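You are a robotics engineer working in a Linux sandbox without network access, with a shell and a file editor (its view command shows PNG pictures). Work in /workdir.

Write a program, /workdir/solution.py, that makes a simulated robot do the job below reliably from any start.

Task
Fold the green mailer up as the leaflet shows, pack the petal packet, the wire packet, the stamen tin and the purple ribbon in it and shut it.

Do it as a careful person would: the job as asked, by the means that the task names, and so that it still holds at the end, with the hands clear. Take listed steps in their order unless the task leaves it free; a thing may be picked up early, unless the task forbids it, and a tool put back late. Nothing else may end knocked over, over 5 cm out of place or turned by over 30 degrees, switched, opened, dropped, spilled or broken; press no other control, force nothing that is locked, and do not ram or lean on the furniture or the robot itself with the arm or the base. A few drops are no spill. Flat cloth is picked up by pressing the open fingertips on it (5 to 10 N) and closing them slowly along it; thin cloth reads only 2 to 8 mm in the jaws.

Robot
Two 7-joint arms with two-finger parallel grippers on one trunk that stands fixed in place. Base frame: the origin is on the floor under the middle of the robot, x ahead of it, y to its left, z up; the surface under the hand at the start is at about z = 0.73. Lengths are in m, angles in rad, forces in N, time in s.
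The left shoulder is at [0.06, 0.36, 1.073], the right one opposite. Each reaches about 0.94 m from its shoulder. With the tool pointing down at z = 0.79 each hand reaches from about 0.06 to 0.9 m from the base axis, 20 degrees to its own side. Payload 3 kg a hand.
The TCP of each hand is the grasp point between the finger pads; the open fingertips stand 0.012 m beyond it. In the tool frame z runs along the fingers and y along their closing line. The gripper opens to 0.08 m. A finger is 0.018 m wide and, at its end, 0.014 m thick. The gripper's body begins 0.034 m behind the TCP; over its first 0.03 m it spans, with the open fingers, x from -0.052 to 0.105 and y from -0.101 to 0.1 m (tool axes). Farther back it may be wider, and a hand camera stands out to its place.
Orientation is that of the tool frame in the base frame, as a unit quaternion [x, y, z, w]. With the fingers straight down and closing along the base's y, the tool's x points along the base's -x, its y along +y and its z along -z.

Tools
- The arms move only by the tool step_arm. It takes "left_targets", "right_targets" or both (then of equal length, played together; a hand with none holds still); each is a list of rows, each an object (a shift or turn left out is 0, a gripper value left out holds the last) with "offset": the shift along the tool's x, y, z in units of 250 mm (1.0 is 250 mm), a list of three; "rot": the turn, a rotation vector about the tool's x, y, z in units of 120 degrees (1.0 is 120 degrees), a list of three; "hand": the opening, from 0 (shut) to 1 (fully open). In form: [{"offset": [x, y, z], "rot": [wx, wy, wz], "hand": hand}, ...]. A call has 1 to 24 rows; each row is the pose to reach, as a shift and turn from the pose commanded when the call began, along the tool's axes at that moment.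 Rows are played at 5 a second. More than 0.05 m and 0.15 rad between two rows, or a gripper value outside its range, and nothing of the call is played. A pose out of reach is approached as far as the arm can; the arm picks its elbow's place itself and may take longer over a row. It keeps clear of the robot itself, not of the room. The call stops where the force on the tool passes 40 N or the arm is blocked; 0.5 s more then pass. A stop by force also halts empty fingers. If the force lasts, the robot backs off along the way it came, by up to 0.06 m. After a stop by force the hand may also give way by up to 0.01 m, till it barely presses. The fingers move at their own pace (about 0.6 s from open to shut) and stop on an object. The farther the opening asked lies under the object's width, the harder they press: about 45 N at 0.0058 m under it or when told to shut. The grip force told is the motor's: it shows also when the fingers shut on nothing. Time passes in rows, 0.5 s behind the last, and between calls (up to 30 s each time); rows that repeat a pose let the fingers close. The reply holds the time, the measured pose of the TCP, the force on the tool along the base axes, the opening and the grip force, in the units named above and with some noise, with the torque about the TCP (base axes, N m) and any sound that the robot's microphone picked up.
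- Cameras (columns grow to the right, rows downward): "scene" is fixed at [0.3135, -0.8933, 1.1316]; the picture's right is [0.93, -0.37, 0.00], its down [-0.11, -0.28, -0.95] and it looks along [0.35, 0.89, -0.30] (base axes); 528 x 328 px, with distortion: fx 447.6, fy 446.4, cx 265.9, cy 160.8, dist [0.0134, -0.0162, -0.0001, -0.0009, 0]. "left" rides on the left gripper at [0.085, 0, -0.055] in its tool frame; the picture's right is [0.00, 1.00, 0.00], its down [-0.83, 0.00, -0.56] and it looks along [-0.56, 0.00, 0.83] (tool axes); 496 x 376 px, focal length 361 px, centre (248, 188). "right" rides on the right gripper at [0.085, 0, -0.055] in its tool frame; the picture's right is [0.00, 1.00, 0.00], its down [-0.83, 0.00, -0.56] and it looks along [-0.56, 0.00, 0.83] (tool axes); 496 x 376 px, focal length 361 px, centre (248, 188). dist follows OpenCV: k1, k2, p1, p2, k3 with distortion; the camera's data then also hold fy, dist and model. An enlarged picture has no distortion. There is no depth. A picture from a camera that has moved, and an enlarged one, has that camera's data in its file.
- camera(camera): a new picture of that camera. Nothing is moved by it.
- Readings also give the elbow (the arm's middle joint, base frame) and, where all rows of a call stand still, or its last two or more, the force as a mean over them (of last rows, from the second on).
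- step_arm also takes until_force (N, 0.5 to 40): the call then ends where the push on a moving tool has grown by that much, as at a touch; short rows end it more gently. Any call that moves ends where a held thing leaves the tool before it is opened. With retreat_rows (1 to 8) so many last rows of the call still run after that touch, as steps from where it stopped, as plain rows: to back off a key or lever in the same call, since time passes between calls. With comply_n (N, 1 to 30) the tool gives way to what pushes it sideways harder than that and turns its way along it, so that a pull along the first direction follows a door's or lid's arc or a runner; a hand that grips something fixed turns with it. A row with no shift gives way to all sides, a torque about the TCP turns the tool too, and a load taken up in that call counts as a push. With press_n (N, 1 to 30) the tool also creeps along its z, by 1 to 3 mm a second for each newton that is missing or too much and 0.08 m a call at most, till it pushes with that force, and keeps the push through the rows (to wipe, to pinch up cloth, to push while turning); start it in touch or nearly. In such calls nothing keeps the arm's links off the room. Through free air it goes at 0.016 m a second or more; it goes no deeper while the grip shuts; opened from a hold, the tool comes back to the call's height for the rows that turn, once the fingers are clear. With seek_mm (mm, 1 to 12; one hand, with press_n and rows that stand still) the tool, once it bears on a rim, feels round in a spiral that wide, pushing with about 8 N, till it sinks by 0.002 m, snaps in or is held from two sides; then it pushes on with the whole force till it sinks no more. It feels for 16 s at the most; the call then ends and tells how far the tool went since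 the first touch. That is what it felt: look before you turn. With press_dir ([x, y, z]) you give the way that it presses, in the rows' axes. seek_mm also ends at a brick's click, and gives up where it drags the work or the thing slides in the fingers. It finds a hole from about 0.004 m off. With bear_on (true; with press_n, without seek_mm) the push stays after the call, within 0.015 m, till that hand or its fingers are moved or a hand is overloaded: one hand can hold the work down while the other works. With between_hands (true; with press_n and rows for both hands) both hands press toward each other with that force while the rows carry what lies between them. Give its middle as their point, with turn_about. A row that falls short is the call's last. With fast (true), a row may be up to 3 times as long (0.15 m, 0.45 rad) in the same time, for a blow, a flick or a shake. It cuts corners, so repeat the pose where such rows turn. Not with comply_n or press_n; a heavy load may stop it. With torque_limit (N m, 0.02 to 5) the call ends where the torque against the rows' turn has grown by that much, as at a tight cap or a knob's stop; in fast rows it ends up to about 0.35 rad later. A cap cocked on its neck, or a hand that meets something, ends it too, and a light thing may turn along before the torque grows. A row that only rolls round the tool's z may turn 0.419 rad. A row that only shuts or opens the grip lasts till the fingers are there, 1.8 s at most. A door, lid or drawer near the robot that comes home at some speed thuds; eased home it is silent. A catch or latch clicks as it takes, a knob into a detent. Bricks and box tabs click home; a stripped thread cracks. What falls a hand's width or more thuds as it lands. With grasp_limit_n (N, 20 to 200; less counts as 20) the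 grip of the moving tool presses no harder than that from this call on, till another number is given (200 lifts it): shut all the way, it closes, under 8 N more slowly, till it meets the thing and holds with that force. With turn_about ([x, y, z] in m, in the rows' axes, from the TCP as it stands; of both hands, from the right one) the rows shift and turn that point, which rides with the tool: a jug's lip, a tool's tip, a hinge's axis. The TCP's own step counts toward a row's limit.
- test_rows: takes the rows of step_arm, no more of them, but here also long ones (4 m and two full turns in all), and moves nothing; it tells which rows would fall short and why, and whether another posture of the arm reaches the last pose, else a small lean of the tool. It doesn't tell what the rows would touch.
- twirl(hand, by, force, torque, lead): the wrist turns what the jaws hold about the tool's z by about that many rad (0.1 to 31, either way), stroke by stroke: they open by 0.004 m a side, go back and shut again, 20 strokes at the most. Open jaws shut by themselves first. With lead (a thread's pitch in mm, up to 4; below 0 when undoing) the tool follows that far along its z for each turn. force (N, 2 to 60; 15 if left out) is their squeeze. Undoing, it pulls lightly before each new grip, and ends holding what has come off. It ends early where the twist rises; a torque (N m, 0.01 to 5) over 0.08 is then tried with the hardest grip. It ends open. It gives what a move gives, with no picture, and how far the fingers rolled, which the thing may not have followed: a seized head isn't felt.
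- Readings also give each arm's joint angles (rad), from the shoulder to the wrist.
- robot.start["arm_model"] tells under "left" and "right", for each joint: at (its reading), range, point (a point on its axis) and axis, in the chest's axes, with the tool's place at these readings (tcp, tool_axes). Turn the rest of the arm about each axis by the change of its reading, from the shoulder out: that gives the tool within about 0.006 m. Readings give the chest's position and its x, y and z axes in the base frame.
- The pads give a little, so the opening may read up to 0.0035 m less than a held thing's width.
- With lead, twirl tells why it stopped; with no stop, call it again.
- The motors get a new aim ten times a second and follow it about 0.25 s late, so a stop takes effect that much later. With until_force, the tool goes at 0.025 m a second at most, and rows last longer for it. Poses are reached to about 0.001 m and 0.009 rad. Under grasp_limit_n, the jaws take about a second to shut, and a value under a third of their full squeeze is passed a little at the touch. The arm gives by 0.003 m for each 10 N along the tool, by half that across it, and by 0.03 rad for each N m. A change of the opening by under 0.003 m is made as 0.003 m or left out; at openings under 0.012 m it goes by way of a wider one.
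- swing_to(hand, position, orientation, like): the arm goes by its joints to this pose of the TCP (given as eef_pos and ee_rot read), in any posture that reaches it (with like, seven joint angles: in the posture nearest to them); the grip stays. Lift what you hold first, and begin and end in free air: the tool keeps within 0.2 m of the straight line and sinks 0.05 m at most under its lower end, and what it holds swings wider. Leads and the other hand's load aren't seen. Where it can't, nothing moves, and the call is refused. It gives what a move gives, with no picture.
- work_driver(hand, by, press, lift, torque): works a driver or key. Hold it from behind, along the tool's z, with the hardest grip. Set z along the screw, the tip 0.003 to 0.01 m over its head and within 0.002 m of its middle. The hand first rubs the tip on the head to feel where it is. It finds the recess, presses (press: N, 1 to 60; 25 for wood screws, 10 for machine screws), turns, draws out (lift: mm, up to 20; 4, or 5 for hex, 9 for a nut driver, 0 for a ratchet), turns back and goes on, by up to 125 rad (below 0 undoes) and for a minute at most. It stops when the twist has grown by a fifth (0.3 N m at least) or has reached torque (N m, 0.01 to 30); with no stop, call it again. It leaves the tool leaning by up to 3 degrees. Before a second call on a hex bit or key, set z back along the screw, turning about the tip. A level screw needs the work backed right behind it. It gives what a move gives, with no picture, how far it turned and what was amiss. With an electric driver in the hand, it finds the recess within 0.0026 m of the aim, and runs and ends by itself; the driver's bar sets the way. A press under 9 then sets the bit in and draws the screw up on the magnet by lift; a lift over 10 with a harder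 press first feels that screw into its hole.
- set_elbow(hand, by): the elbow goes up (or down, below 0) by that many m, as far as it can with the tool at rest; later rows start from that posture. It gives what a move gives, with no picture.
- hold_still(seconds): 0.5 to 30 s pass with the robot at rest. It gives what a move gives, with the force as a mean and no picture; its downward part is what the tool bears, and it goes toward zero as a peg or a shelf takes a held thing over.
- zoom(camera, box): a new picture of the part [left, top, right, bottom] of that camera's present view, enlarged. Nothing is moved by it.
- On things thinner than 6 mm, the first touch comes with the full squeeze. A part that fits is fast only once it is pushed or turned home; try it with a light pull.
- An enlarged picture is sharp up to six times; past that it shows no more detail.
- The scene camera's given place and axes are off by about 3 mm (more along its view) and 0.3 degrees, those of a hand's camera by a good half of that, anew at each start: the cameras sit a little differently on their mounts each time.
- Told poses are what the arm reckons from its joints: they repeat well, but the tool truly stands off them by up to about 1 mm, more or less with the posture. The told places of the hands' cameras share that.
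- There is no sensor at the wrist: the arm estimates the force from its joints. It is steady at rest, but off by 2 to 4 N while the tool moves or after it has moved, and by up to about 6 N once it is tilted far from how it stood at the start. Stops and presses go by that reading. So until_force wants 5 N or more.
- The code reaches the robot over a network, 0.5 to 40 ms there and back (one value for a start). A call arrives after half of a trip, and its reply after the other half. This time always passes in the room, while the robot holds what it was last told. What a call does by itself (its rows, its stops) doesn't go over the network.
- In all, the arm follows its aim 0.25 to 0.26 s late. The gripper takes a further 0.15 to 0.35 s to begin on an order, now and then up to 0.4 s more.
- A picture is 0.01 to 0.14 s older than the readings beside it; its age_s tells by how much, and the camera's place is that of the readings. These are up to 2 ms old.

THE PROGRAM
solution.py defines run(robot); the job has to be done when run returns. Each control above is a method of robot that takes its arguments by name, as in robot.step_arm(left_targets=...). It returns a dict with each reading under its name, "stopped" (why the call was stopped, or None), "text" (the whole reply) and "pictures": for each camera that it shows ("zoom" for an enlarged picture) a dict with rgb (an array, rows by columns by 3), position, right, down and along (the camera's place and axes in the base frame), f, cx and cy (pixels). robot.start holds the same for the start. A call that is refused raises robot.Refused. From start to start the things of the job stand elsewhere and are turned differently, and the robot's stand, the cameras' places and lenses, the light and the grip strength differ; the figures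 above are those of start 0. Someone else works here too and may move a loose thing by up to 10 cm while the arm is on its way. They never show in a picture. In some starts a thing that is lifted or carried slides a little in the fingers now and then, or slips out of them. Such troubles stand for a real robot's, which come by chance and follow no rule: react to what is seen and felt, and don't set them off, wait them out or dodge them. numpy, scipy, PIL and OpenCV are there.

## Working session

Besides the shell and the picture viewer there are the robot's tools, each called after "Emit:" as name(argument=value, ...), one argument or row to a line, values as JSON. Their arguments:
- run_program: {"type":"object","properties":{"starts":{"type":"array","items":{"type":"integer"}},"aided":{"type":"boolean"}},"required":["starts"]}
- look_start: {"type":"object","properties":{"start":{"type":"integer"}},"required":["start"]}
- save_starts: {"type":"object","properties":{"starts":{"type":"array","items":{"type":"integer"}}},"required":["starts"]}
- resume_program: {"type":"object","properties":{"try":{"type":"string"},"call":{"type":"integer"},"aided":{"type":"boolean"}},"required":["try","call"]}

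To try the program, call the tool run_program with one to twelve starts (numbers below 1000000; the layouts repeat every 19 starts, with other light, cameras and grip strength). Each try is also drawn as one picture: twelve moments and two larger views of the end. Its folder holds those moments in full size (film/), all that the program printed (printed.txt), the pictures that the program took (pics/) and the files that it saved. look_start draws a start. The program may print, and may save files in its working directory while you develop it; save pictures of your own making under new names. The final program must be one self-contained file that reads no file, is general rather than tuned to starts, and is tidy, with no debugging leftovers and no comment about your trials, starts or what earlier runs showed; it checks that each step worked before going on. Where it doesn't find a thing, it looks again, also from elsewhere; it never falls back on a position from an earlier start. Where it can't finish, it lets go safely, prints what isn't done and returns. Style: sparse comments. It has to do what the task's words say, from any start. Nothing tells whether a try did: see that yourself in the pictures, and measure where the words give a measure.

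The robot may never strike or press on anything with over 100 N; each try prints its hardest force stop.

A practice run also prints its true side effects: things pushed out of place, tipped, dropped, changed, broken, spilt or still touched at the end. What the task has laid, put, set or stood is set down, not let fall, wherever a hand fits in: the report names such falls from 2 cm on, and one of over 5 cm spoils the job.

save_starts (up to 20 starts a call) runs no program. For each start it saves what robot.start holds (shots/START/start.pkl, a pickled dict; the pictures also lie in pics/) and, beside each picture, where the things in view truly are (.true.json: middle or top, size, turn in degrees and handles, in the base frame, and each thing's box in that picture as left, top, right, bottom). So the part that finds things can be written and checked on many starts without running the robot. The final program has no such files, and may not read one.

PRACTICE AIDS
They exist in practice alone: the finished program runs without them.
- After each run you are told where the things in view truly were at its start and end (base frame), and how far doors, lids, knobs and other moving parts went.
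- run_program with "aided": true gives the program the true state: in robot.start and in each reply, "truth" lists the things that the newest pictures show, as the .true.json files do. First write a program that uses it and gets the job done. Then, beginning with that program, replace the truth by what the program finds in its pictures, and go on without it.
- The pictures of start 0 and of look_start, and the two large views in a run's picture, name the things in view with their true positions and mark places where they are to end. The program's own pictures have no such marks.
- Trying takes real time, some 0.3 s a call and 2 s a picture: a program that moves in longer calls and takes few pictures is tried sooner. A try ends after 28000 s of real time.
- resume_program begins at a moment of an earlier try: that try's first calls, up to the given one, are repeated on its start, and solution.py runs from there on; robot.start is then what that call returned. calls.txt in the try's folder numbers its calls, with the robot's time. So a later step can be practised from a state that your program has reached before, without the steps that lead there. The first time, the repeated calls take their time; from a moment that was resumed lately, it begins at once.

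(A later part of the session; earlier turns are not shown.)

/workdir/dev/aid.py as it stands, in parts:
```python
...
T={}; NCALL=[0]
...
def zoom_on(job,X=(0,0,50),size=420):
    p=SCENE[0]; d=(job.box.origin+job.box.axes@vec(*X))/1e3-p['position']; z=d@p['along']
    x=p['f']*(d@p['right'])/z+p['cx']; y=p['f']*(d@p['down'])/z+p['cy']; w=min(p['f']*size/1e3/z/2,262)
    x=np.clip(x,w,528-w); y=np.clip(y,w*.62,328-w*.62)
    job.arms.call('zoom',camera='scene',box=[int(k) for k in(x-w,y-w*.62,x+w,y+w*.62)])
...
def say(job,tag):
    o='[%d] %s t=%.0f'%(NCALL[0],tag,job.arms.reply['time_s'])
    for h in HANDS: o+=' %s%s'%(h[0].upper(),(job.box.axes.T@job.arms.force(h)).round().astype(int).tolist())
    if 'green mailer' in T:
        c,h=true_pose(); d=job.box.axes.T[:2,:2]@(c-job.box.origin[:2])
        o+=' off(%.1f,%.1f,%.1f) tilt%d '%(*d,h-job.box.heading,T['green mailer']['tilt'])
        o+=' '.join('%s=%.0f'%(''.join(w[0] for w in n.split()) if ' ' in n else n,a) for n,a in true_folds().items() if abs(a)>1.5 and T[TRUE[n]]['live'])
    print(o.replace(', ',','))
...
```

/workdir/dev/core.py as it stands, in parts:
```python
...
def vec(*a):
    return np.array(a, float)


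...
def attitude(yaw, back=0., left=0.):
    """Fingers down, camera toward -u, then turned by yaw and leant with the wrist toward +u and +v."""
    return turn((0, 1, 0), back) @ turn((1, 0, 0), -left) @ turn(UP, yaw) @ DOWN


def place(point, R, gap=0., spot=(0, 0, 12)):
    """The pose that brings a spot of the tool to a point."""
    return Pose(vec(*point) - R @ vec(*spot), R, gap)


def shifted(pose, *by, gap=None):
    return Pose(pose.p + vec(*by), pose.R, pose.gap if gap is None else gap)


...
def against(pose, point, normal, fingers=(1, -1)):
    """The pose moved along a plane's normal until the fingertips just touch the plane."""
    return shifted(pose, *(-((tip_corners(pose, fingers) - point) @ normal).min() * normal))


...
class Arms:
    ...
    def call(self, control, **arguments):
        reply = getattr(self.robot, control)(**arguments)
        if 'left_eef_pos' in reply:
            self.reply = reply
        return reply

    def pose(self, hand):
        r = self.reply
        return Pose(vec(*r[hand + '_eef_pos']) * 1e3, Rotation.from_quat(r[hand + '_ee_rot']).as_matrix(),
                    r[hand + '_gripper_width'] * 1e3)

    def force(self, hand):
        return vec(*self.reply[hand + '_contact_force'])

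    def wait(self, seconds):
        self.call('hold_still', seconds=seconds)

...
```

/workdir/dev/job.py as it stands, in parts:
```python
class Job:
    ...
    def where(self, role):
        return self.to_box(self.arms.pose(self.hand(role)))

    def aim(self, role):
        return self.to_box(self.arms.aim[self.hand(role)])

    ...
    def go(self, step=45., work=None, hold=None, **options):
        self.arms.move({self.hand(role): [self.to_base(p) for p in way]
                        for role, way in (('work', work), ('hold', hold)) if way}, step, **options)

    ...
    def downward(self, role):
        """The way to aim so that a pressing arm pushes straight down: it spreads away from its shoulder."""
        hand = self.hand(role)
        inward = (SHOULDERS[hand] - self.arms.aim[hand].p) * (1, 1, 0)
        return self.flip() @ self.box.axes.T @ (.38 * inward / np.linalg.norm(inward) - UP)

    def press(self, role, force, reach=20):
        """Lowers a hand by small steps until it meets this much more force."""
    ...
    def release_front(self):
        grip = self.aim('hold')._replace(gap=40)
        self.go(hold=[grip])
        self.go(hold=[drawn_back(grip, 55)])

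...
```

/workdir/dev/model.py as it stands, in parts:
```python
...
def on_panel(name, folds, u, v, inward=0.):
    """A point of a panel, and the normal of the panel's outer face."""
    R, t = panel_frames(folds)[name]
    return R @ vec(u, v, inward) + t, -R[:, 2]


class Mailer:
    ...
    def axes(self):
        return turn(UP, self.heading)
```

Emit:
resume_program(
  try="037_start0",
  call=147,
  aided=true,
)

```text
start 0: the program ran to its end; ended at 283 s after 21 calls; force stops 0; side effects: parcel front is still touched; parcel left inner is still touched; parcel left roll is still touched; picture: runs/040_start0/film.png
truly, at the start (base frame, m): green mailer middle [0.522, -0.161, 0.731], turned -87.0 degrees; petal packet middle [0.67, 0.237, 0.745], turned 120.0 degrees; green mailer inside top [0.526, -0.161, 0.733], turned -87.0 degrees; wire packet middle [0.743, 0.28, 0.744], turned 120.0 degrees; stamen tin middle [0.741, 0.117, 0.745], turned 30.0 degrees; purple ribbon middle [0.814, 0.16, 0.745], turned -150.0 degrees; green mailer right back ear middle [0.613, -0.273, 0.731], turned to 0.0 degrees (shut 90.0, open 0.0); green mailer right lid wing middle [0.698, -0.257, 0.731], turned to 0.0 degrees (shut 90.0, open 0.0); green mailer back wall middle [0.608, -0.156, 0.731], turned to -0.0 degrees (shut 90.0, open 0.0); green mailer right outer wall middle [0.529, -0.286, 0.731], turned to -0.0 degrees (shut 90.0, open 0.0); green mailer lid middle [0.691, -0.151, 0.731], turned to -0.0 degrees (shut 90.0, open 0.0); green mailer right wall top middle [0.531, -0.318, 0.731], turned to 0.0 degrees (shut 90.0, open 0.0); green mailer right inner wall middle [0.533, -0.35, 0.731], turned to 0.0 degrees (shut 90.0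, open 0.0); green mailer tuck flap middle [0.771, -0.146, 0.731], turned to -0.0 degrees (shut 90.0, open 0.0); green mailer right front ear middle [0.445, -0.283, 0.731], turned to -0.0 degrees (shut 90.0, open 0.0); green mailer left lid wing middle [0.686, -0.045, 0.731], turned to 0.0 degrees (shut 90.0, open 0.0)
truly, at the end (base frame, m): green mailer middle [0.535, -0.235, 0.731], turned -90.0 degrees; green mailer inside top [0.539, -0.235, 0.733], turned -90.0 degrees; green mailer left outer wall middle [0.535, -0.139, 0.761], turned to 89.2 degrees (shut 90.0, open 0.0); green mailer left inner wall middle [0.535, -0.153, 0.766], turned to 107.2 degrees (shut 90.0, open 0.0); green mailer left front ear middle [0.502, -0.143, 0.76], turned to 89.4 degrees (shut 90.0, open 0.0); green mailer left wall top middle [0.535, -0.141, 0.792], turned to 55.3 degrees (shut 90.0, open 0.0); green mailer right front ear middle [0.503, -0.329, 0.76], turned to 86.3 degrees (shut 90.0, open 0.0); green mailer front wall middle [0.478, -0.235, 0.76], turned to 87.7 degrees (shut 90.0, open 0.0); green mailer right outer wall middle [0.536, -0.36, 0.732], turned to 0.7 degrees (shut 90.0, open 0.0); green mailer right back ear middle [0.572, -0.327, 0.763], turned to 91.9 degrees (shut 90.0, open 0.0); green mailer back wall middle [0.596, -0.235, 0.76], turned to 81.6 degrees (shut 90.0, open 0.0); green mailer right wall top middle [0.536, -0.392, 0.732], turned to 1.2 degrees (shut 90.0, open 0.0); green mailer right inner wall middle [0.536, -0.424, 0.734], turned to 1.3 degrees (shut 90.0, open 0.0); green mailer lid middle [0.608, -0.235, 0.843], turned to 0.3 degrees (shut 90.0, open 0.0); green mailer right lid wing middle [0.608, -0.341, 0.844], turned to 0.7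 degrees (shut 90.0, open 0.0); green mailer tuck flap middle [0.619, -0.235, 0.923], turned to 0.0 degrees (shut 90.0, open 0.0)
truly, parts that move: green mailer right back ear turns from 90 (shut) to 0 (open) degrees: 0 at the start, 0 to 91.9 on the way, 91.9 at the end; green mailer right lid wing turns from 90 (shut) to 0 (open) degrees: 0 at the start, 0 to 0.7 on the way, 0.7 at the end; green mailer back wall turns from 90 (shut) to 0 (open) degrees: -0 at the start, -0 to 81.6 on the way, 81.6 at the end; green mailer right outer wall turns from 90 (shut) to 0 (open) degrees: -0 at the start, -0 to 0.9 on the way, 0.7 at the end; green mailer lid turns from 90 (shut) to 0 (open) degrees: -0 at the start, -0 to 0.5 on the way, 0.3 at the end; green mailer right wall top turns from 90 (shut) to 0 (open) degrees: 0 at the start, 0 to 1.2 on the way, 1.2 at the end; green mailer right inner wall turns from 90 (shut) to 0 (open) degrees: 0 at the start, 0 to 1.3 on the way, 1.3 at the end; green mailer tuck flap turns from 90 (shut) to 0 (open) degrees: -0 at the start, -0 to -0 on the way, 0 at the end
e=90 lo=90 lt=46 li=14 rfe=86 rbe=92
[4] roll 90 w62.9 t=266 L[-1,-1,3] R[1,2,-1] off(-0.7,0.4,0.2) tilt0 front=88 back=77 lfe=89 lo=88 lt=72 li=18 rfe=86 rbe=92
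[5] roll 120 w70.1 t=267 L[0,-2,2] R[0,2,-1] off(-0.4,0.2,0.1) tilt0 front=88 back=77 lfe=89 lo=88 lt=61 li=60 rfe=86 rbe=92
[6] roll 150 w70.3 t=268 L[-1,-4,5] R[1,5,-2] off(-0.7,1.6,0.3) tilt0 front=88 back=77 lfe=89 lo=88 lt=56 li=89 rfe=86 rbe=92
[7] astride t=269 L[0,-4,1] R[1,5,0] off(-1.1,3.0,0.8) tilt0 front=88 back=77 lfe=89 lo=89 lt=50 li=101 rfe=86 rbe=92
[8] w22 t=270 L[0,-5,1] R[1,6,1] off(-1.0,3.5,0.7) tilt1 front=88 back=78 lfe=90 lo=89 lt=48 li=112 rfe=86 rbe=92
[9] w14.9 t=271 L[0,-3,2] R[1,3,1] off(-1.3,1.9,0.5) tilt1 front=88 back=78 lfe=90 lo=90 lt=52 li=118 rfe=86 rbe=92
[10] down 3 z33.4 t=272 L[0,-2,4] R[1,3,0] off(-0.8,1.4,0.3) tilt0 front=88 back=79 lfe=90 lo=90 lt=54 li=116 rfe=86 rbe=92
[11] down 6 z33.2 t=273 L[1,-2,8] R[1,3,0] off(-0.8,1.4,0.4) tilt0 front=88 back=80 lfe=90 lo=90 lt=55 li=117 rfe=86 rbe=92
    > 12 stopped in row 1 (left hand): the held thing left the tool; the commanded pose is now the measured one
[12] stop a hand was stopped: stopped in row 1 (left hand): the held thing left the tool; the commanded pose is now the  t=275 L[0,0,2] R[1,1,1] off(-1.3,1.3,0.5) tilt0 front=88 back=80 lfe=90 lo=90 lt=52 li=121 rfe=86 rbe=92
[13] down 8 z30.9 t=276 L[-1,0,7] R[2,1,0] off(-0.8,1.2,0.3) tilt0 front=88 back=81 lfe=90 lo=90 lt=52 li=121 rfe=86 rbe=92
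[14] down 10 z30.8 t=276 L[1,-2,10] R[2,1,1] off(-0.7,1.2,0.3) tilt0 front=88 back=81 lfe=90 lo=90 lt=53 li=120 rfe=86 rbe=92
[15] down 12 z30.6 t=277 L[0,-2,13] R[1,1,2] off(-0.7,1.2,0.3) tilt0 front=88 back=81 lfe=90 lo=90 lt=54 li=119 rfe=86 rbe=92
[16] down 14 z30.5 t=278 L[1,-3,17] R[1,1,1] off(-0.8,1.2,0.3) tilt0 front=88 back=81 lfe=90 lo=90 lt=56 li=118 rfe=86 rbe=92
[17] down 16 z30.4 t=278 L[3,-4,18] R[1,1,1] off(-0.7,1.3,0.3) tilt0 front=88 back=81 lfe=90 lo=90 lt=57 li=117 rfe=86 rbe=92
[18] pinched w8.9 t=280 L[0,-1,19] R[1,0,1] off(-0.9,1.1,0.2) tilt0 front=88 back=81 lfe=90 lo=90 lt=61 li=119 rfe=86 rbe=92
[19] wait t=282 L[0,-1,19] R[1,0,1] off(-0.9,1.1,0.2) tilt0 front=88 back=82 lfe=90 lo=90 lt=61 li=119 rfe=86 rbe=92
[20] stop the left hand fell short t=283 L[0,0,3] R[1,0,0] off(-0.7,1.2,0.3) tilt0 front=88 back=82 lfe=89 lo=89 lt=55 li=107 rfe=86 rbe=92
[20] SETBACK the left hand fell short t=283 L[0,0,3] R[1,0,0] off(-0.7,1.2,0.3) tilt0 front=88 back=82 lfe=89 lo=89 lt=55 li=107 rfe=86 rbe=92
```

```bash
cd /workdir; cut -c1-200 runs/040*/printed.txt | head -12
```

```text
[1] look t=263 L[0,1,0] R[0,-1,1] off(0.0,0.0,0.0) tilt0 front=87 back=76 lfe=89 lo=84 lt=7 li=6 rfe=86 rbe=92
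[3] roll 60 w42.0 t=264 L[1,-1,2] R[0,1,0] off(-0.2,0.5,0.0) tilt0 front=87 back=76 lfe=90 lo=90 lt=46 li=14 rfe=86 rbe=92
[4] roll 90 w62.9 t=266 L[-1,-1,3] R[1,2,-1] off(-0.7,0.4,0.2) tilt0 front=88 back=77 lfe=89 lo=88 lt=72 li=18 rfe=86 rbe=92
[5] roll 120 w70.1 t=267 L[0,-2,2] R[0,2,-1] off(-0.4,0.2,0.1) tilt0 front=88 back=77 lfe=89 lo=88 lt=61 li=60 rfe=86 rbe=92
[6] roll 150 w70.3 t=268 L[-1,-4,5] R[1,5,-2] off(-0.7,1.6,0.3) tilt0 front=88 back=77 lfe=89 lo=88 lt=56 li=89 rfe=86 rbe=92
[7] astride t=269 L[0,-4,1] R[1,5,0] off(-1.1,3.0,0.8) tilt0 front=88 back=77 lfe=89 lo=89 lt=50 li=101 rfe=86 rbe=92
[8] w22 t=270 L[0,-5,1] R[1,6,1] off(-1.0,3.5,0.7) tilt1 front=88 back=78 lfe=90 lo=89 lt=48 li=112 rfe=86 rbe=92
[9] w14.9 t=271 L[0,-3,2] R[1,3,1] off(-1.3,1.9,0.5) tilt1 front=88 back=78 lfe=90 lo=90 lt=52 li=118 rfe=86 rbe=92
[10] down 3 z33.4 t=272 L[0,-2,4] R[1,3,0] off(-0.8,1.4,0.3) tilt0 front=88 back=79 lfe=90 lo=90 lt=54 li=116 rfe=86 rbe=92
[11] down 6 z33.2 t=273 L[1,-2,8] R[1,3,0] off(-0.8,1.4,0.4) tilt0 front=88 back=80 lfe=90 lo=90 lt=55 li=117 rfe=86 rbe=92
    > 12 stopped in row 1 (left hand): the held thing left the tool; the commanded pose is now the measured one
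[12] stop a hand was stopped: stopped in row 1 (left hand): the held thing left the tool; the commanded pose is now the  t=275 L[0,0,2] R[1,1,1] off(-1.3,1.3,0.5) tilt0 front=88 back=80 lfe=90 lo=90 l
```

```bash
cd /workdir && cat >> dev/aid.py <<'E'
def hand_zoom(job,hand,X,size):
    P=job.arms.pose(hand); X=job.box.origin+job.box.axes@vec(*X)
    d=P.R.T@(X-P.p)-vec(85,0,-55); z=d@vec(-.56,0,.83)
    x=361*d[1]/z+248; y=361*(d@vec(-.83,0,-.56))/z+188; w=min(361*size/z/2,246)
    x=np.clip(x,w,496-w); y=np.clip(y,w*.75,376-w*.75)
    job.arms.call('zoom',camera=hand,box=[int(k) for k in(x-w,y-w*.75,x+w,y+w*.75)])
E
cat >> dev/x1.py <<'E'
def peek(j):
    j.side='left'; zoom_on(j,(0,100,70),150)
    p=j.aim('work')
    j.release_front()
    j.go(hold=[place((-10,90,95),attitude(-90,0,28),80)]); say(j,'peek')
    j.arms.call('camera',camera='right'); hand_zoom(j,'right',(0,90,5),130); hand_zoom(j,'right',(-30,90,5),60); hand_zoom(j,'right',(-30,-90,3),50)
    zoom_on(j,(0,100,70),150)
    j.go(work=[shifted(p,0,0,-3,gap=0)]); say(j,'more')
    j.go(work=[shifted(p,0,0,-6,gap=0)]); say(j,'more')
    j.go(work=[shifted(p,0,2,-6,gap=0)]); say(j,'more')
    j.go(work=[shifted(p,0,4,-6,gap=0)]); say(j,'more')
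    hand_zoom(j,'right',(0,90,5),130)
E
dev/b "peek" dev/x1.py; tail -8 runs/040*/calls.txt
```

```text
161 276.2 s step_arm
162 277.0 s step_arm
163 277.7 s step_arm
164 278.4 s step_arm
165 280.1 s step_arm
166 281.6 s hold_still
167 283.3 s step_arm
168 283.3 s zoom
```

Emit:
resume_program(
  try="040_start0",
  call=166,
  aided=true,
)

```text
start 0: the program ran to its end; ended at 288 s after 16 calls; force stops 0; side effects: parcel left side is still touched; parcel left inner is still touched; parcel right dust is still touched; parcel left roll is still touched; picture: runs/041_start0/film.png
truly, at the start (base frame, m): green mailer middle [0.522, -0.161, 0.731], turned -87.0 degrees; petal packet middle [0.67, 0.237, 0.745], turned 120.0 degrees; green mailer inside top [0.526, -0.161, 0.733], turned -87.0 degrees; wire packet middle [0.743, 0.28, 0.744], turned 120.0 degrees; stamen tin middle [0.741, 0.117, 0.745], turned 30.0 degrees; purple ribbon middle [0.814, 0.16, 0.745], turned -150.0 degrees; green mailer right back ear middle [0.613, -0.273, 0.731], turned to 0.0 degrees (shut 90.0, open 0.0); green mailer right lid wing middle [0.698, -0.257, 0.731], turned to 0.0 degrees (shut 90.0, open 0.0); green mailer back wall middle [0.608, -0.156, 0.731], turned to -0.0 degrees (shut 90.0, open 0.0); green mailer right outer wall middle [0.529, -0.286, 0.731], turned to -0.0 degrees (shut 90.0, open 0.0); green mailer lid middle [0.691, -0.151, 0.731], turned to -0.0 degrees (shut 90.0, open 0.0); green mailer right wall top middle [0.531, -0.318, 0.731], turned to 0.0 degrees (shut 90.0, open 0.0); green mailer right inner wall middle [0.533, -0.35, 0.731], turned to 0.0 degrees (shut 90.0, open 0.0); green mailer tuck flap middle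 [0.771, -0.146, 0.731], turned to -0.0 degrees (shut 90.0, open 0.0); green mailer right front ear middle [0.445, -0.283, 0.731], turned to -0.0 degrees (shut 90.0, open 0.0); green mailer left lid wing middle [0.686, -0.045, 0.731], turned to 0.0 degrees (shut 90.0, open 0.0)
truly, at the end (base frame, m): green mailer middle [0.537, -0.236, 0.731], turned -89.0 degrees; petal packet middle [0.67, 0.237, 0.745], turned 120.0 degrees; green mailer inside top [0.541, -0.236, 0.733], turned -89.0 degrees; green mailer left outer wall middle [0.536, -0.141, 0.761], turned to 90.4 degrees (shut 90.0, open 0.0); green mailer left inner wall middle [0.536, -0.147, 0.764], turned to 118.3 degrees (shut 90.0, open 0.0); green mailer left front ear middle [0.503, -0.144, 0.76], turned to 89.9 degrees (shut 90.0, open 0.0); green mailer left wall top middle [0.536, -0.144, 0.791], turned to 61.3 degrees (shut 90.0, open 0.0); green mailer left back ear middle [0.572, -0.143, 0.762], turned to 90.0 degrees (shut 90.0, open 0.0); green mailer right front ear middle [0.506, -0.331, 0.76], turned to 86.3 degrees (shut 90.0, open 0.0); green mailer right back ear middle [0.575, -0.327, 0.762], turned to 91.8 degrees (shut 90.0, open 0.0); green mailer right lid wing middle [0.619, -0.341, 0.843], turned to -4.6 degrees (shut 90.0, open 0.0); green mailer front wall middle [0.48, -0.237, 0.76], turned to 87.6 degrees (shut 90.0, open 0.0); green mailer right outer wall middle [0.539, -0.361, 0.732], turned to 0.7 degrees (shut 90.0, open 0.0); green mailer back wall middle [0.598, -0.235, 0.76], turned to 81.8 degrees (shut 90.0, open 0.0); green mailer left lid wing middle [0.614, -0.129, 0.843], turned to 0.0 degrees (shut 90.0, open 0.0); green mailer right wall top middle [0.54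, -0.394, 0.732], turned to 1.2 degrees (shut 90.0, open 0.0)
truly, parts that move: green mailer right back ear turns from 90 (shut) to 0 (open) degrees: 0 at the start, 0 to 91.9 on the way, 91.8 at the end; green mailer right lid wing turns from 90 (shut) to 0 (open) degrees: 0 at the start, -6.3 to 0.7 on the way, -4.6 at the end; green mailer back wall turns from 90 (shut) to 0 (open) degrees: -0 at the start, -0 to 81.8 on the way, 81.8 at the end; green mailer right outer wall turns from 90 (shut) to 0 (open) degrees: -0 at the start, -0 to 0.9 on the way, 0.7 at the end; green mailer lid turns from 90 (shut) to 0 (open) degrees: -0 at the start, -7.2 to 0.5 on the way, -7.2 at the end; green mailer right wall top turns from 90 (shut) to 0 (open) degrees: 0 at the start, 0 to 1.2 on the way, 1.2 at the end; green mailer right inner wall turns from 90 (shut) to 0 (open) degrees: 0 at the start, 0 to 1.3 on the way, 1.3 at the end; green mailer tuck flap turns from 90 (shut) to 0 (open) degrees: -0 at the start, -0 to -0 on the way, 0 at the end
[1] look t=282 L[0,-1,19] R[1,0,1] off(0.0,0.0,0.0) tilt0 front=88 back=82 lfe=90 lo=90 lt=61 li=119 rfe=86 rbe=92
[5] peek t=285 L[0,0,19] R[-1,0,0] off(0.1,0.4,0.1) tilt1 front=88 back=82 lid=-7 lfe=90 lo=90 lt=61 li=118 rfe=86 rbe=92 rw=-6
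[11] more t=286 L[-2,4,26] R[-1,0,0] off(0.4,0.3,0.1) tilt1 front=88 back=82 lfe=90 lbe=90 lo=90 lt=61 li=118 rfe=86 rbe=92 rw=-6
[12] more t=287 L[-5,4,34] R[-1,-1,0] off(0.5,0.2,0.2) tilt0 front=88 back=82 lfe=90 lbe=90 lo=90 lt=61 li=118 rfe=86 rbe=92 rw=-6
[13] more t=287 L[-4,7,32] R[-1,-1,0] off(0.6,-0.0,0.3) tilt0 front=88 back=82 lfe=90 lbe=90 lo=90 lt=61 li=118 rfe=86 rbe=92 rw=-6
[14] more t=288 L[-5,11,33] R[-1,0,1] off(2.2,-1.2,0.7) tilt0 front=88 back=82 lfe=90 lbe=90 lo=90 lt=61 li=118 rfe=86 rbe=92 rw=-5
[16] == peek t=288 L[-5,11,33] R[-1,0,1] off(2.2,-1.2,0.7) tilt0 front=88 back=82 lfe=90 lbe=90 lo=90 lt=61 li=118 rfe=86 rbe=92 rw=-5
```

```bash
cd /workdir; cat > dev/last <<'E'
#!/usr/bin/env python3
# last n cols width gamma  -> /tmp/s.png from newest run
import glob,cv2,numpy as np,sys
a=sys.argv[1:]+['']*6
n=int(a[0] or 6); c=int(a[1] or 3); w=int(a[2] or 496); g=float(a[3] or 1)
run=sorted(glob.glob('/workdir/runs/%s*'%a[4]))[-1]
fs=sorted(glob.glob(run+'/pics/*.png'),key=lambda f:int(f.split('/')[-1].split('_')[0]))[-n:]
ims=[]
for f in fs:
    i=cv2.imread(f); i=cv2.resize(i,(w,w*3//4),interpolation=cv2.INTER_AREA); i=((i/255.)**g*255).astype(np.uint8); cv2.putText(i,f.split('/')[-1],(4,14),0,.5,(0,255,255),1); ims.append(i)
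while len(ims)%c: ims.append(0*ims[0])
cv2.imwrite('/tmp/s.png',np.vstack([np.hstack(ims[i:i+c]) for i in range(0,len(ims),c)]))
E
chmod +x dev/last; dev/last 7 3 560 .6
```

```text
(no output)
```

View /tmp/s.png

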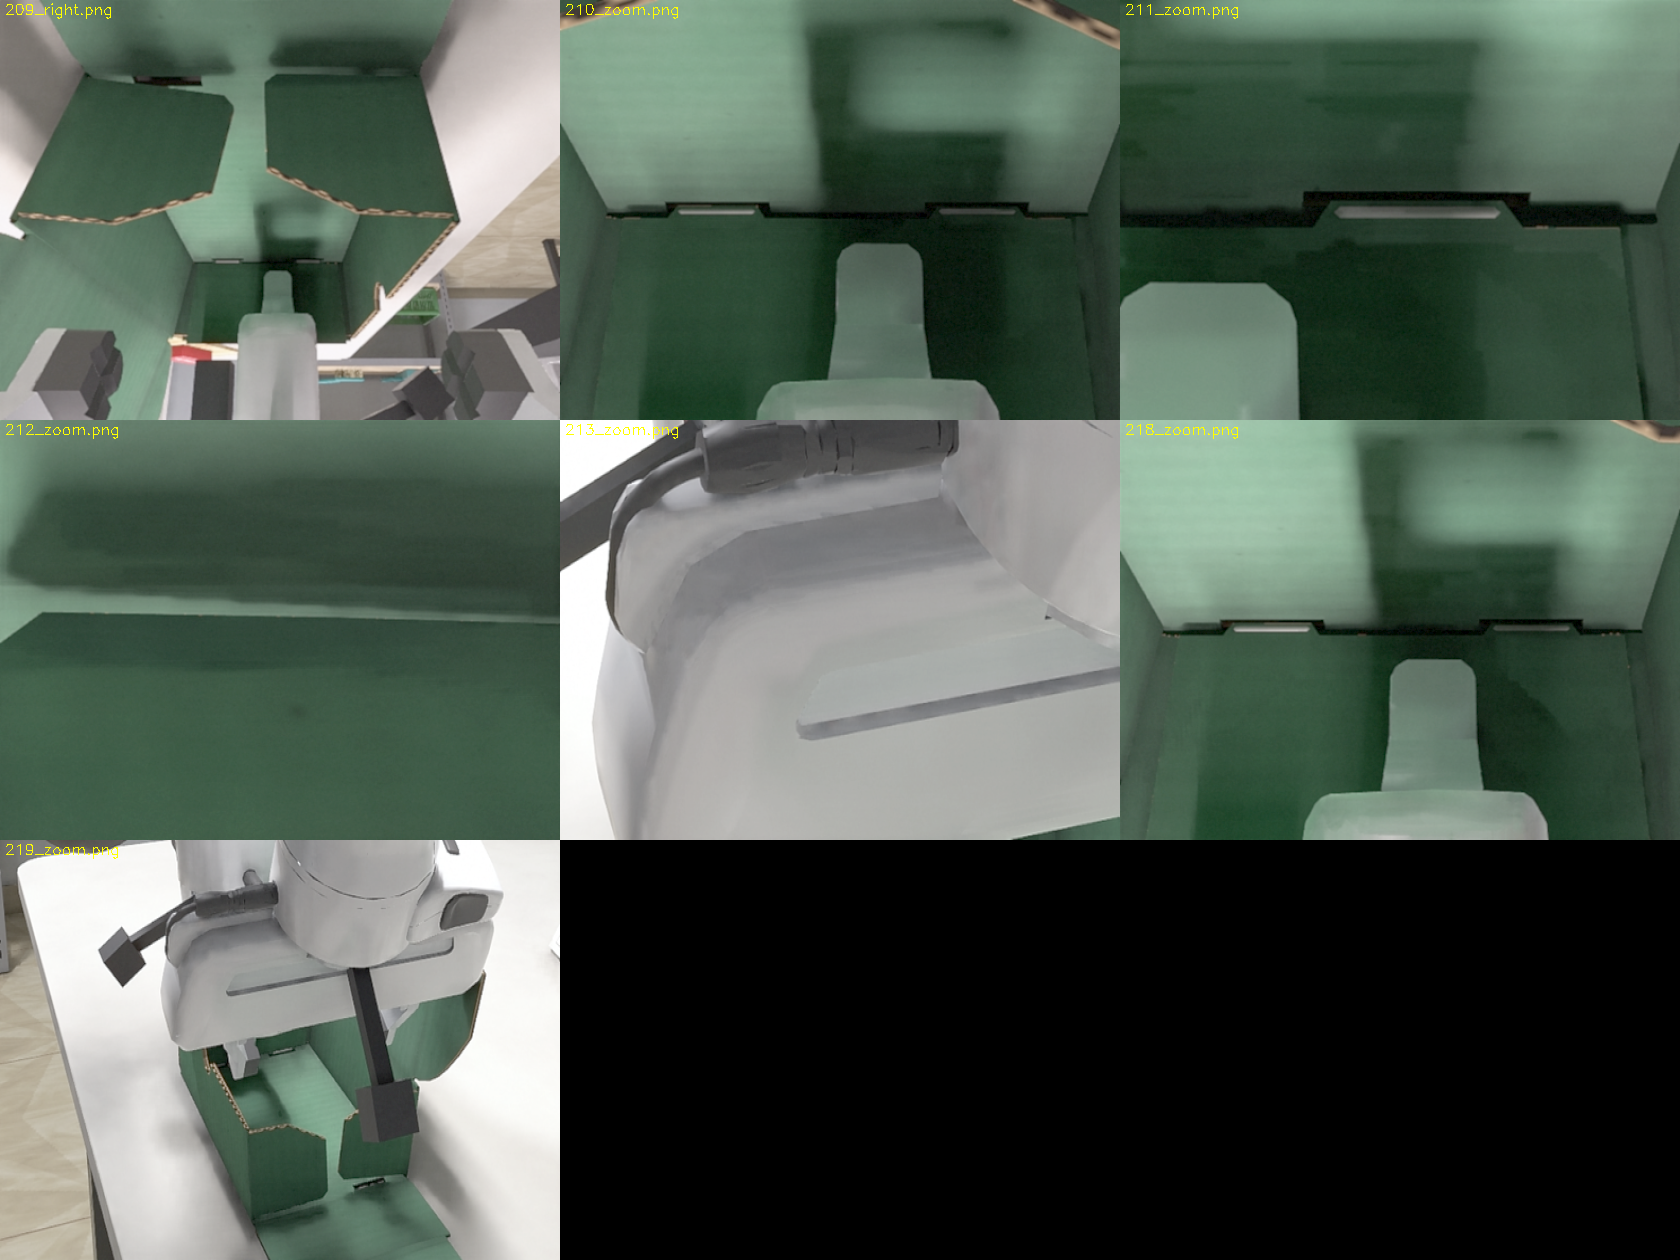

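```bash
cd /workdir && cat >> dev/x1.py <<'E'
def ease(j):
    j.side='left'; zoom_on(j,(0,100,70),150)
    p=j.aim('work'); p=shifted(p,*(8*j.downward('work')))
    j.go(work=[p._replace(gap=0)]); say(j,'pressed')
    for g in (13,10,10,13,9,13,7.5,12,16):
        try: j.go(work=[p._replace(gap=g)])
        except Setback as e: print(e)
        say(j,'g%.1f w%.1f f%.0f z%.1f'%(g,j.where('work').gap,j.arms.reply['left_finger_force'],j.where('work').p[2]))
E
dev/b "ease" dev/x1.py
```

```text
(no output)
```

Emit:
resume_program(
  try="040_start0",
  call=166,
  aided=true,
)

```text
start 0: the program ran to its end; ended at 293 s after 13 calls; force stops 0; side effects: parcel front is still touched; parcel left inner is still touched; picture: runs/042_start0/film.png
truly, at the start (base frame, m): green mailer middle [0.522, -0.161, 0.731], turned -87.0 degrees; petal packet middle [0.67, 0.237, 0.745], turned 120.0 degrees; green mailer inside top [0.526, -0.161, 0.733], turned -87.0 degrees; wire packet middle [0.743, 0.28, 0.744], turned 120.0 degrees; stamen tin middle [0.741, 0.117, 0.745], turned 30.0 degrees; purple ribbon middle [0.814, 0.16, 0.745], turned -150.0 degrees; green mailer right back ear middle [0.613, -0.273, 0.731], turned to 0.0 degrees (shut 90.0, open 0.0); green mailer right lid wing middle [0.698, -0.257, 0.731], turned to 0.0 degrees (shut 90.0, open 0.0); green mailer back wall middle [0.608, -0.156, 0.731], turned to -0.0 degrees (shut 90.0, open 0.0); green mailer right outer wall middle [0.529, -0.286, 0.731], turned to -0.0 degrees (shut 90.0, open 0.0); green mailer lid middle [0.691, -0.151, 0.731], turned to -0.0 degrees (shut 90.0, open 0.0); green mailer right wall top middle [0.531, -0.318, 0.731], turned to 0.0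 degrees (shut 90.0, open 0.0); green mailer right inner wall middle [0.533, -0.35, 0.731], turned to 0.0 degrees (shut 90.0, open 0.0); green mailer tuck flap middle [0.771, -0.146, 0.731], turned to -0.0 degrees (shut 90.0, open 0.0); green mailer right front ear middle [0.445, -0.283, 0.731], turned to -0.0 degrees (shut 90.0, open 0.0); green mailer left lid wing middle [0.686, -0.045, 0.731], turned to 0.0 degrees (shut 90.0, open 0.0)
truly, at the end (base frame, m): green mailer middle [0.535, -0.235, 0.732], turned -90.0 degrees; green mailer inside top [0.539, -0.235, 0.733], turned -90.0 degrees; green mailer left outer wall middle [0.535, -0.139, 0.761], turned to 89.9 degrees (shut 90.0, open 0.0); green mailer left inner wall middle [0.535, -0.148, 0.765], turned to 115.0 degrees (shut 90.0, open 0.0); green mailer left front ear middle [0.502, -0.142, 0.76], turned to 89.5 degrees (shut 90.0, open 0.0); green mailer left wall top middle [0.535, -0.142, 0.791], turned to 58.7 degrees (shut 90.0, open 0.0); green mailer right front ear middle [0.503, -0.329, 0.76], turned to 86.3 degrees (shut 90.0, open 0.0); green mailer front wall middle [0.478, -0.235, 0.76], turned to 87.7 degrees (shut 90.0, open 0.0); green mailer right outer wall middle [0.536, -0.36, 0.732], turned to 0.7 degrees (shut 90.0, open 0.0); green mailer right back ear middle [0.571, -0.326, 0.762], turned to 91.8 degrees (shut 90.0, open 0.0); green mailer back wall middle [0.596, -0.235, 0.76], turned to 81.9 degrees (shut 90.0, open 0.0); green mailer right wall top middle [0.536, -0.392, 0.732], turned to 1.2 degrees (shut 90.0, open 0.0); green mailer lid middle [0.608, -0.235, 0.843], turned to 0.3 degrees (shut 90.0, open 0.0); green mailer right inner wall middle [0.536, -0.424,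 0.734], turned to 1.2 degrees (shut 90.0, open 0.0); green mailer right lid wing middle [0.608, -0.34, 0.844], turned to 0.7 degrees (shut 90.0, open 0.0); green mailer tuck flap middle [0.619, -0.235, 0.923], turned to 0.0 degrees (shut 90.0, open 0.0)
truly, parts that move: green mailer right back ear turns from 90 (shut) to 0 (open) degrees: 0 at the start, 0 to 91.9 on the way, 91.8 at the end; green mailer right lid wing turns from 90 (shut) to 0 (open) degrees: 0 at the start, 0 to 0.7 on the way, 0.7 at the end; green mailer back wall turns from 90 (shut) to 0 (open) degrees: -0 at the start, -0 to 81.9 on the way, 81.9 at the end; green mailer right outer wall turns from 90 (shut) to 0 (open) degrees: -0 at the start, -0 to 0.7 on the way, 0.7 at the end; green mailer lid turns from 90 (shut) to 0 (open) degrees: -0 at the start, -0 to 0.3 on the way, 0.3 at the end; green mailer right wall top turns from 90 (shut) to 0 (open) degrees: 0 at the start, 0 to 1.2 on the way, 1.2 at the end; green mailer right inner wall turns from 90 (shut) to 0 (open) degrees: 0 at the start, 0 to 1.3 on the way, 1.2 at the end; green mailer tuck flap turns from 90 (shut) to 0 (open) degrees: -0 at the start, -0 to -0 on the way, 0 at the end
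[1] look t=282 L[0,-1,19] R[1,0,1] off(0.0,0.0,0.0) tilt0 front=88 back=82 lfe=90 lo=90 lt=61 li=119 rfe=86 rbe=92
[3] pressed t=282 L[2,-2,33] R[2,0,0] off(0.0,0.3,-0.0) tilt0 front=88 back=82 lfe=90 lo=90 lt=61 li=119 rfe=86 rbe=92
[4] g13.0 w13.0 f1 z30.4 t=284 L[1,-1,2] R[1,0,1] off(0.1,0.1,0.0) tilt0 front=88 back=82 lfe=90 lo=90 lt=59 li=117 rfe=86 rbe=92
[5] g10.0 w10.1 f1 z30.5 t=285 L[0,-1,2] R[1,1,1] off(0.1,0.2,0.0) tilt0 front=88 back=82 lfe=90 lo=90 lt=60 li=118 rfe=86 rbe=92
[6] g10.0 w10.1 f1 z30.5 t=286 L[0,-1,2] R[2,1,1] off(0.1,0.2,0.0) tilt0 front=88 back=82 lfe=90 lo=90 lt=60 li=118 rfe=86 rbe=92
[7] g13.0 w13.2 f1 z30.6 t=287 L[0,-1,2] R[2,0,1] off(0.1,0.1,0.0) tilt0 front=88 back=82 lfe=90 lo=90 lt=59 li=117 rfe=86 rbe=92
[8] g9.0 w9.4 f4 z30.5 t=288 L[1,0,1] R[1,-1,1] off(0.1,-0.0,0.0) tilt0 front=88 back=82 lfe=90 lo=90 lt=60 li=119 rfe=86 rbe=92
[9] g13.0 w13.4 f1 z30.3 t=290 L[0,-1,2] R[2,1,1] off(0.2,0.2,0.0) tilt0 front=88 back=82 lfe=90 lo=90 lt=59 li=116 rfe=86 rbe=92
[10] g7.5 w9.1 f9 z30.2 t=291 L[0,0,2] R[2,0,0] off(0.1,-0.0,0.1) tilt0 front=88 back=82 lfe=90 lo=90 lt=60 li=119 rfe=86 rbe=92
[11] g12.0 w12.2 f1 z30.3 t=292 L[1,-1,2] R[2,0,1] off(0.2,0.2,0.0) tilt0 front=88 back=82 lfe=90 lo=90 lt=60 li=117 rfe=86 rbe=92
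[12] g16.0 w16.3 f0 z30.3 t=293 L[0,-1,2] R[2,0,1] off(0.1,0.1,0.0) tilt0 front=88 back=82 lfe=90 lo=90 lt=59 li=115 rfe=86 rbe=92
[13] == ease t=293 L[0,-1,2] R[2,0,1] off(0.1,0.1,0.0) tilt0 front=88 back=82 lfe=90 lo=90 lt=59 li=115 rfe=86 rbe=92
```

```bash
cd /workdir && cat >> dev/x1.py <<'E'
def ease2(j):
    j.side='left'; zoom_on(j,(0,100,70),150)
    p=j.aim('work')
    j.go(work=[p._replace(gap=13)]); j.go(work=[p._replace(gap=10.2)])
    for d in (3,6,9,12,15,17):
        try: j.go(work=[shifted(p,*(d*j.downward('work')),gap=10.2)])
        except Setback as e: print(e)
        say(j,'d%.1f w%.1f f%.0f z%.1f'%(d,j.where('work').gap,j.arms.reply['left_finger_force'],j.where('work').p[2]))
        if j.force('work')[2]>30: break
    j.arms.wait(2); say(j,'wait')
    j.go(work=[p._replace(gap=10.2)]); say(j,'eased')
    j.go(work=[p._replace(gap=30)]); say(j,'open')
    j.go(work=[shifted(p,0,0,60,gap=30)]); say(j,'up')
E
dev/b "ease2" dev/x1.py
```

```text
(no output)
```

Emit:
resume_program(
  try="040_start0",
  call=166,
  aided=true,
)

```text
start 0: the program ran to its end; ended at 292 s after 12 calls; force stops 0; side effects: parcel front is still touched; parcel left inner is still touched; picture: runs/043_start0/film.png
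truly, at the start (base frame, m): green mailer middle [0.522, -0.161, 0.731], turned -87.0 degrees; petal packet middle [0.67, 0.237, 0.745], turned 120.0 degrees; green mailer inside top [0.526, -0.161, 0.733], turned -87.0 degrees; wire packet middle [0.743, 0.28, 0.744], turned 120.0 degrees; stamen tin middle [0.741, 0.117, 0.745], turned 30.0 degrees; purple ribbon middle [0.814, 0.16, 0.745], turned -150.0 degrees; green mailer right back ear middle [0.613, -0.273, 0.731], turned to 0.0 degrees (shut 90.0, open 0.0); green mailer right lid wing middle [0.698, -0.257, 0.731], turned to 0.0 degrees (shut 90.0, open 0.0); green mailer back wall middle [0.608, -0.156, 0.731], turned to -0.0 degrees (shut 90.0, open 0.0); green mailer right outer wall middle [0.529, -0.286, 0.731], turned to -0.0 degrees (shut 90.0, open 0.0); green mailer lid middle [0.691, -0.151, 0.731], turned to -0.0 degrees (shut 90.0, open 0.0); green mailer right wall top middle [0.531, -0.318, 0.731], turned to 0.0 degrees (shut 90.0, open 0.0); green mailer right inner wall middle [0.533, -0.35, 0.731], turned to 0.0 degrees (shut 90.0, open 0.0); green mailer tuck flap middle [0.771, -0.146, 0.731], turned to -0.0 degrees (shut 90.0, open 0.0); green mailer right front ear middle [0.445, -0.283, 0.731], turned to -0.0 degrees (shut 90.0, open 0.0); green mailer left lid wing middle [0.686, -0.045, 0.731], turned to 0.0 degrees (shut 90.0, open 0.0)
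truly, at the end (base frame, m): green mailer middle [0.535, -0.235, 0.732], turned -90.0 degrees; green mailer inside top [0.539, -0.235, 0.733], turned -90.0 degrees; green mailer left inner wall middle [0.535, -0.142, 0.793], turned to 72.4 degrees (shut 90.0, open 0.0); green mailer left wall top middle [0.535, -0.113, 0.786], turned to 38.6 degrees (shut 90.0, open 0.0); green mailer right front ear middle [0.503, -0.329, 0.76], turned to 86.3 degrees (shut 90.0, open 0.0); green mailer left front ear middle [0.502, -0.142, 0.76], turned to 88.1 degrees (shut 90.0, open 0.0); green mailer left outer wall middle [0.535, -0.126, 0.757], turned to 62.0 degrees (shut 90.0, open 0.0); green mailer front wall middle [0.478, -0.235, 0.76], turned to 87.6 degrees (shut 90.0, open 0.0); green mailer right outer wall middle [0.536, -0.36, 0.732], turned to 0.7 degrees (shut 90.0, open 0.0); green mailer right back ear middle [0.571, -0.327, 0.762], turned to 91.8 degrees (shut 90.0, open 0.0); green mailer right wall top middle [0.536, -0.392, 0.732], turned to 1.2 degrees (shut 90.0, open 0.0); green mailer back wall middle [0.596, -0.235, 0.76], turned to 81.9 degrees (shut 90.0, open 0.0); green mailer lid middle [0.608, -0.235, 0.843], turned to 0.2 degrees (shut 90.0, open 0.0); green mailer right inner wall middle [0.536, -0.424, 0.734], turned to 1.2 degrees (shut 90.0, open 0.0); green mailer right lid wing middle [0.608, -0.341, 0.844], turned to 0.7 degrees (shut 90.0, open 0.0); green mailer tuck flap middle [0.619, -0.235, 0.923], turned to 0.0 degrees (shut 90.0, open 0.0)
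truly, parts that move: green mailer right back ear turns from 90 (shut) to 0 (open) degrees: 0 at the start, 0 to 91.9 on the way, 91.8 at the end; green mailer right lid wing turns from 90 (shut) to 0 (open) degrees: 0 at the start, 0 to 0.7 on the way, 0.7 at the end; green mailer back wall turns from 90 (shut) to 0 (open) degrees: -0 at the start, -0 to 82.6 on the way, 81.9 at the end; green mailer right outer wall turns from 90 (shut) to 0 (open) degrees: -0 at the start, -0 to 0.7 on the way, 0.7 at the end; green mailer lid turns from 90 (shut) to 0 (open) degrees: -0 at the start, -0 to 0.3 on the way, 0.2 at the end; green mailer right wall top turns from 90 (shut) to 0 (open) degrees: 0 at the start, 0 to 1.2 on the way, 1.2 at the end; green mailer right inner wall turns from 90 (shut) to 0 (open) degrees: 0 at the start, 0 to 1.3 on the way, 1.2 at the end; green mailer tuck flap turns from 90 (shut) to 0 (open) degrees: -0 at the start, -0 to -0 on the way, 0 at the end
[1] look t=282 L[0,-1,19] R[1,0,1] off(0.0,0.0,0.0) tilt0 front=88 back=82 lfe=90 lo=90 lt=61 li=119 rfe=86 rbe=92
[5] d3.0 w10.6 f2 z29.9 t=285 L[1,-2,23] R[2,1,0] off(0.1,0.2,0.1) tilt0 front=88 back=82 lfe=90 lo=90 lt=63 li=115 rfe=86 rbe=92
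[6] d6.0 w10.8 f3 z29.6 t=286 L[1,-2,29] R[2,1,0] off(0.1,0.2,0.0) tilt0 front=88 back=82 lfe=90 lo=90 lt=66 li=112 rfe=86 rbe=92
[7] d9.0 w10.8 f4 z29.4 t=286 L[3,-2,31] R[2,1,0] off(0.1,0.2,0.0) tilt0 front=88 back=82 lfe=90 lo=90 lt=68 li=110 rfe=86 rbe=92
[8] wait t=289 L[3,-2,31] R[2,1,0] off(0.1,0.3,0.0) tilt0 front=88 back=83 lfe=90 lo=90 lt=70 li=108 rfe=86 rbe=92
[9] eased t=290 L[1,-1,17] R[1,1,-1] off(0.1,0.2,-0.0) tilt0 front=88 back=83 lfe=90 lo=90 lt=70 li=108 rfe=86 rbe=92
[10] open t=291 L[0,0,4] R[2,0,0] off(0.1,0.1,0.0) tilt0 front=88 back=82 lfe=89 lo=89 lt=62 li=103 rfe=86 rbe=92
[11] SETBACK the left hand fell short t=292 L[-1,0,0] R[2,-1,0] off(0.2,-0.1,0.0) tilt0 front=88 back=82 lfe=88 lo=62 lt=38 li=72 rfe=86 rbe=92
```

```bash
cd /workdir && cat > dev/x2.py <<'E'
def go_on(j,**k):
    for i in range(3):
        try: return j.go(**k)
        except Setback as e:
            say(j,'stop')
            if 'left the tool' not in str(e): raise
            k={r:w[-1:] for r,w in k.items() if r in('work','hold')}
def lock(j):
    j.side='left'; zoom_on(j,(0,100,70),150)
    def over_top(roll):
        folds={'right outer':90,'right top':roll*.82,'right inner':roll*.18}
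        point,normal=on_panel('right inner',folds,-8,-np.interp(roll,(0,20),(204.5,198.5)),-1.5)
        gap=min(16,roll*.4)
        return against(place(point,attitude(0,0,-np.interp(roll,(0,30,90),(30,25,0))),gap,(0,gap/2+13,12)),point,normal)
    def down(roll,top=80):
        folds={'right outer':90,'right top':top,'right inner':roll-top}
        point,normal=on_panel('right inner',folds,-8,-np.interp(roll,(90,170),(186,200)),-1.5)
        gap=min(56,2*(point[1]+93)+8) if roll>120 else 56
        return place(point,attitude(0),gap,(0,gap/2,12))
    j.go(work=[over_top(a) for a in range(10,61,10)]); say(j,'60')
    j.go(work=[over_top(a) for a in range(70,91,10)]); say(j,'90')
    j.press('work',20); say(j,'pressed %s'%j.where('work').p.round(1))
    j.arms.wait(4); say(j,'dwell')
    p=place(down(90).p+(0,28,3),attitude(0,0,8),16,(0,8,0))
    j.go(work=[p]); say(j,'eased')
    j.go(work=[place(down(90).p+(0,28,3),attitude(0,0,8),g,(0,g/2,0)) for g in range(22,57,6)]); say(j,'opened')
    for seq in((90,100,110),(120,130),(140,150),(160,),(170,)):
        go_on(j,work=[down(a) for a in seq]); say(j,'roll %d w%.1f'%(seq[-1],j.where('work').gap))
    p=place((-8,-92.7,20),attitude(0),10.2)
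    go_on(j,work=[p]); say(j,'w%.1f'%j.where('work').gap)
    for d in (3,6,9,12,15):
        go_on(j,work=[shifted(p,*(d*j.downward('work')))])
        say(j,'d%.1f w%.1f f%.0f z%.1f'%(d,j.where('work').gap,j.arms.reply['left_finger_force'],j.where('work').p[2]))
        if j.force('work')[2]>27: break
    j.arms.wait(2); say(j,'wait')
    j.go(work=[p]); say(j,'eased')
    j.go(work=[p._replace(gap=30)]); say(j,'open')
    j.go(work=[shifted(p,0,0,60,gap=30)]); say(j,'up')
E
dev/b "lock" dev/x2.py
```

```text
(no output)
```

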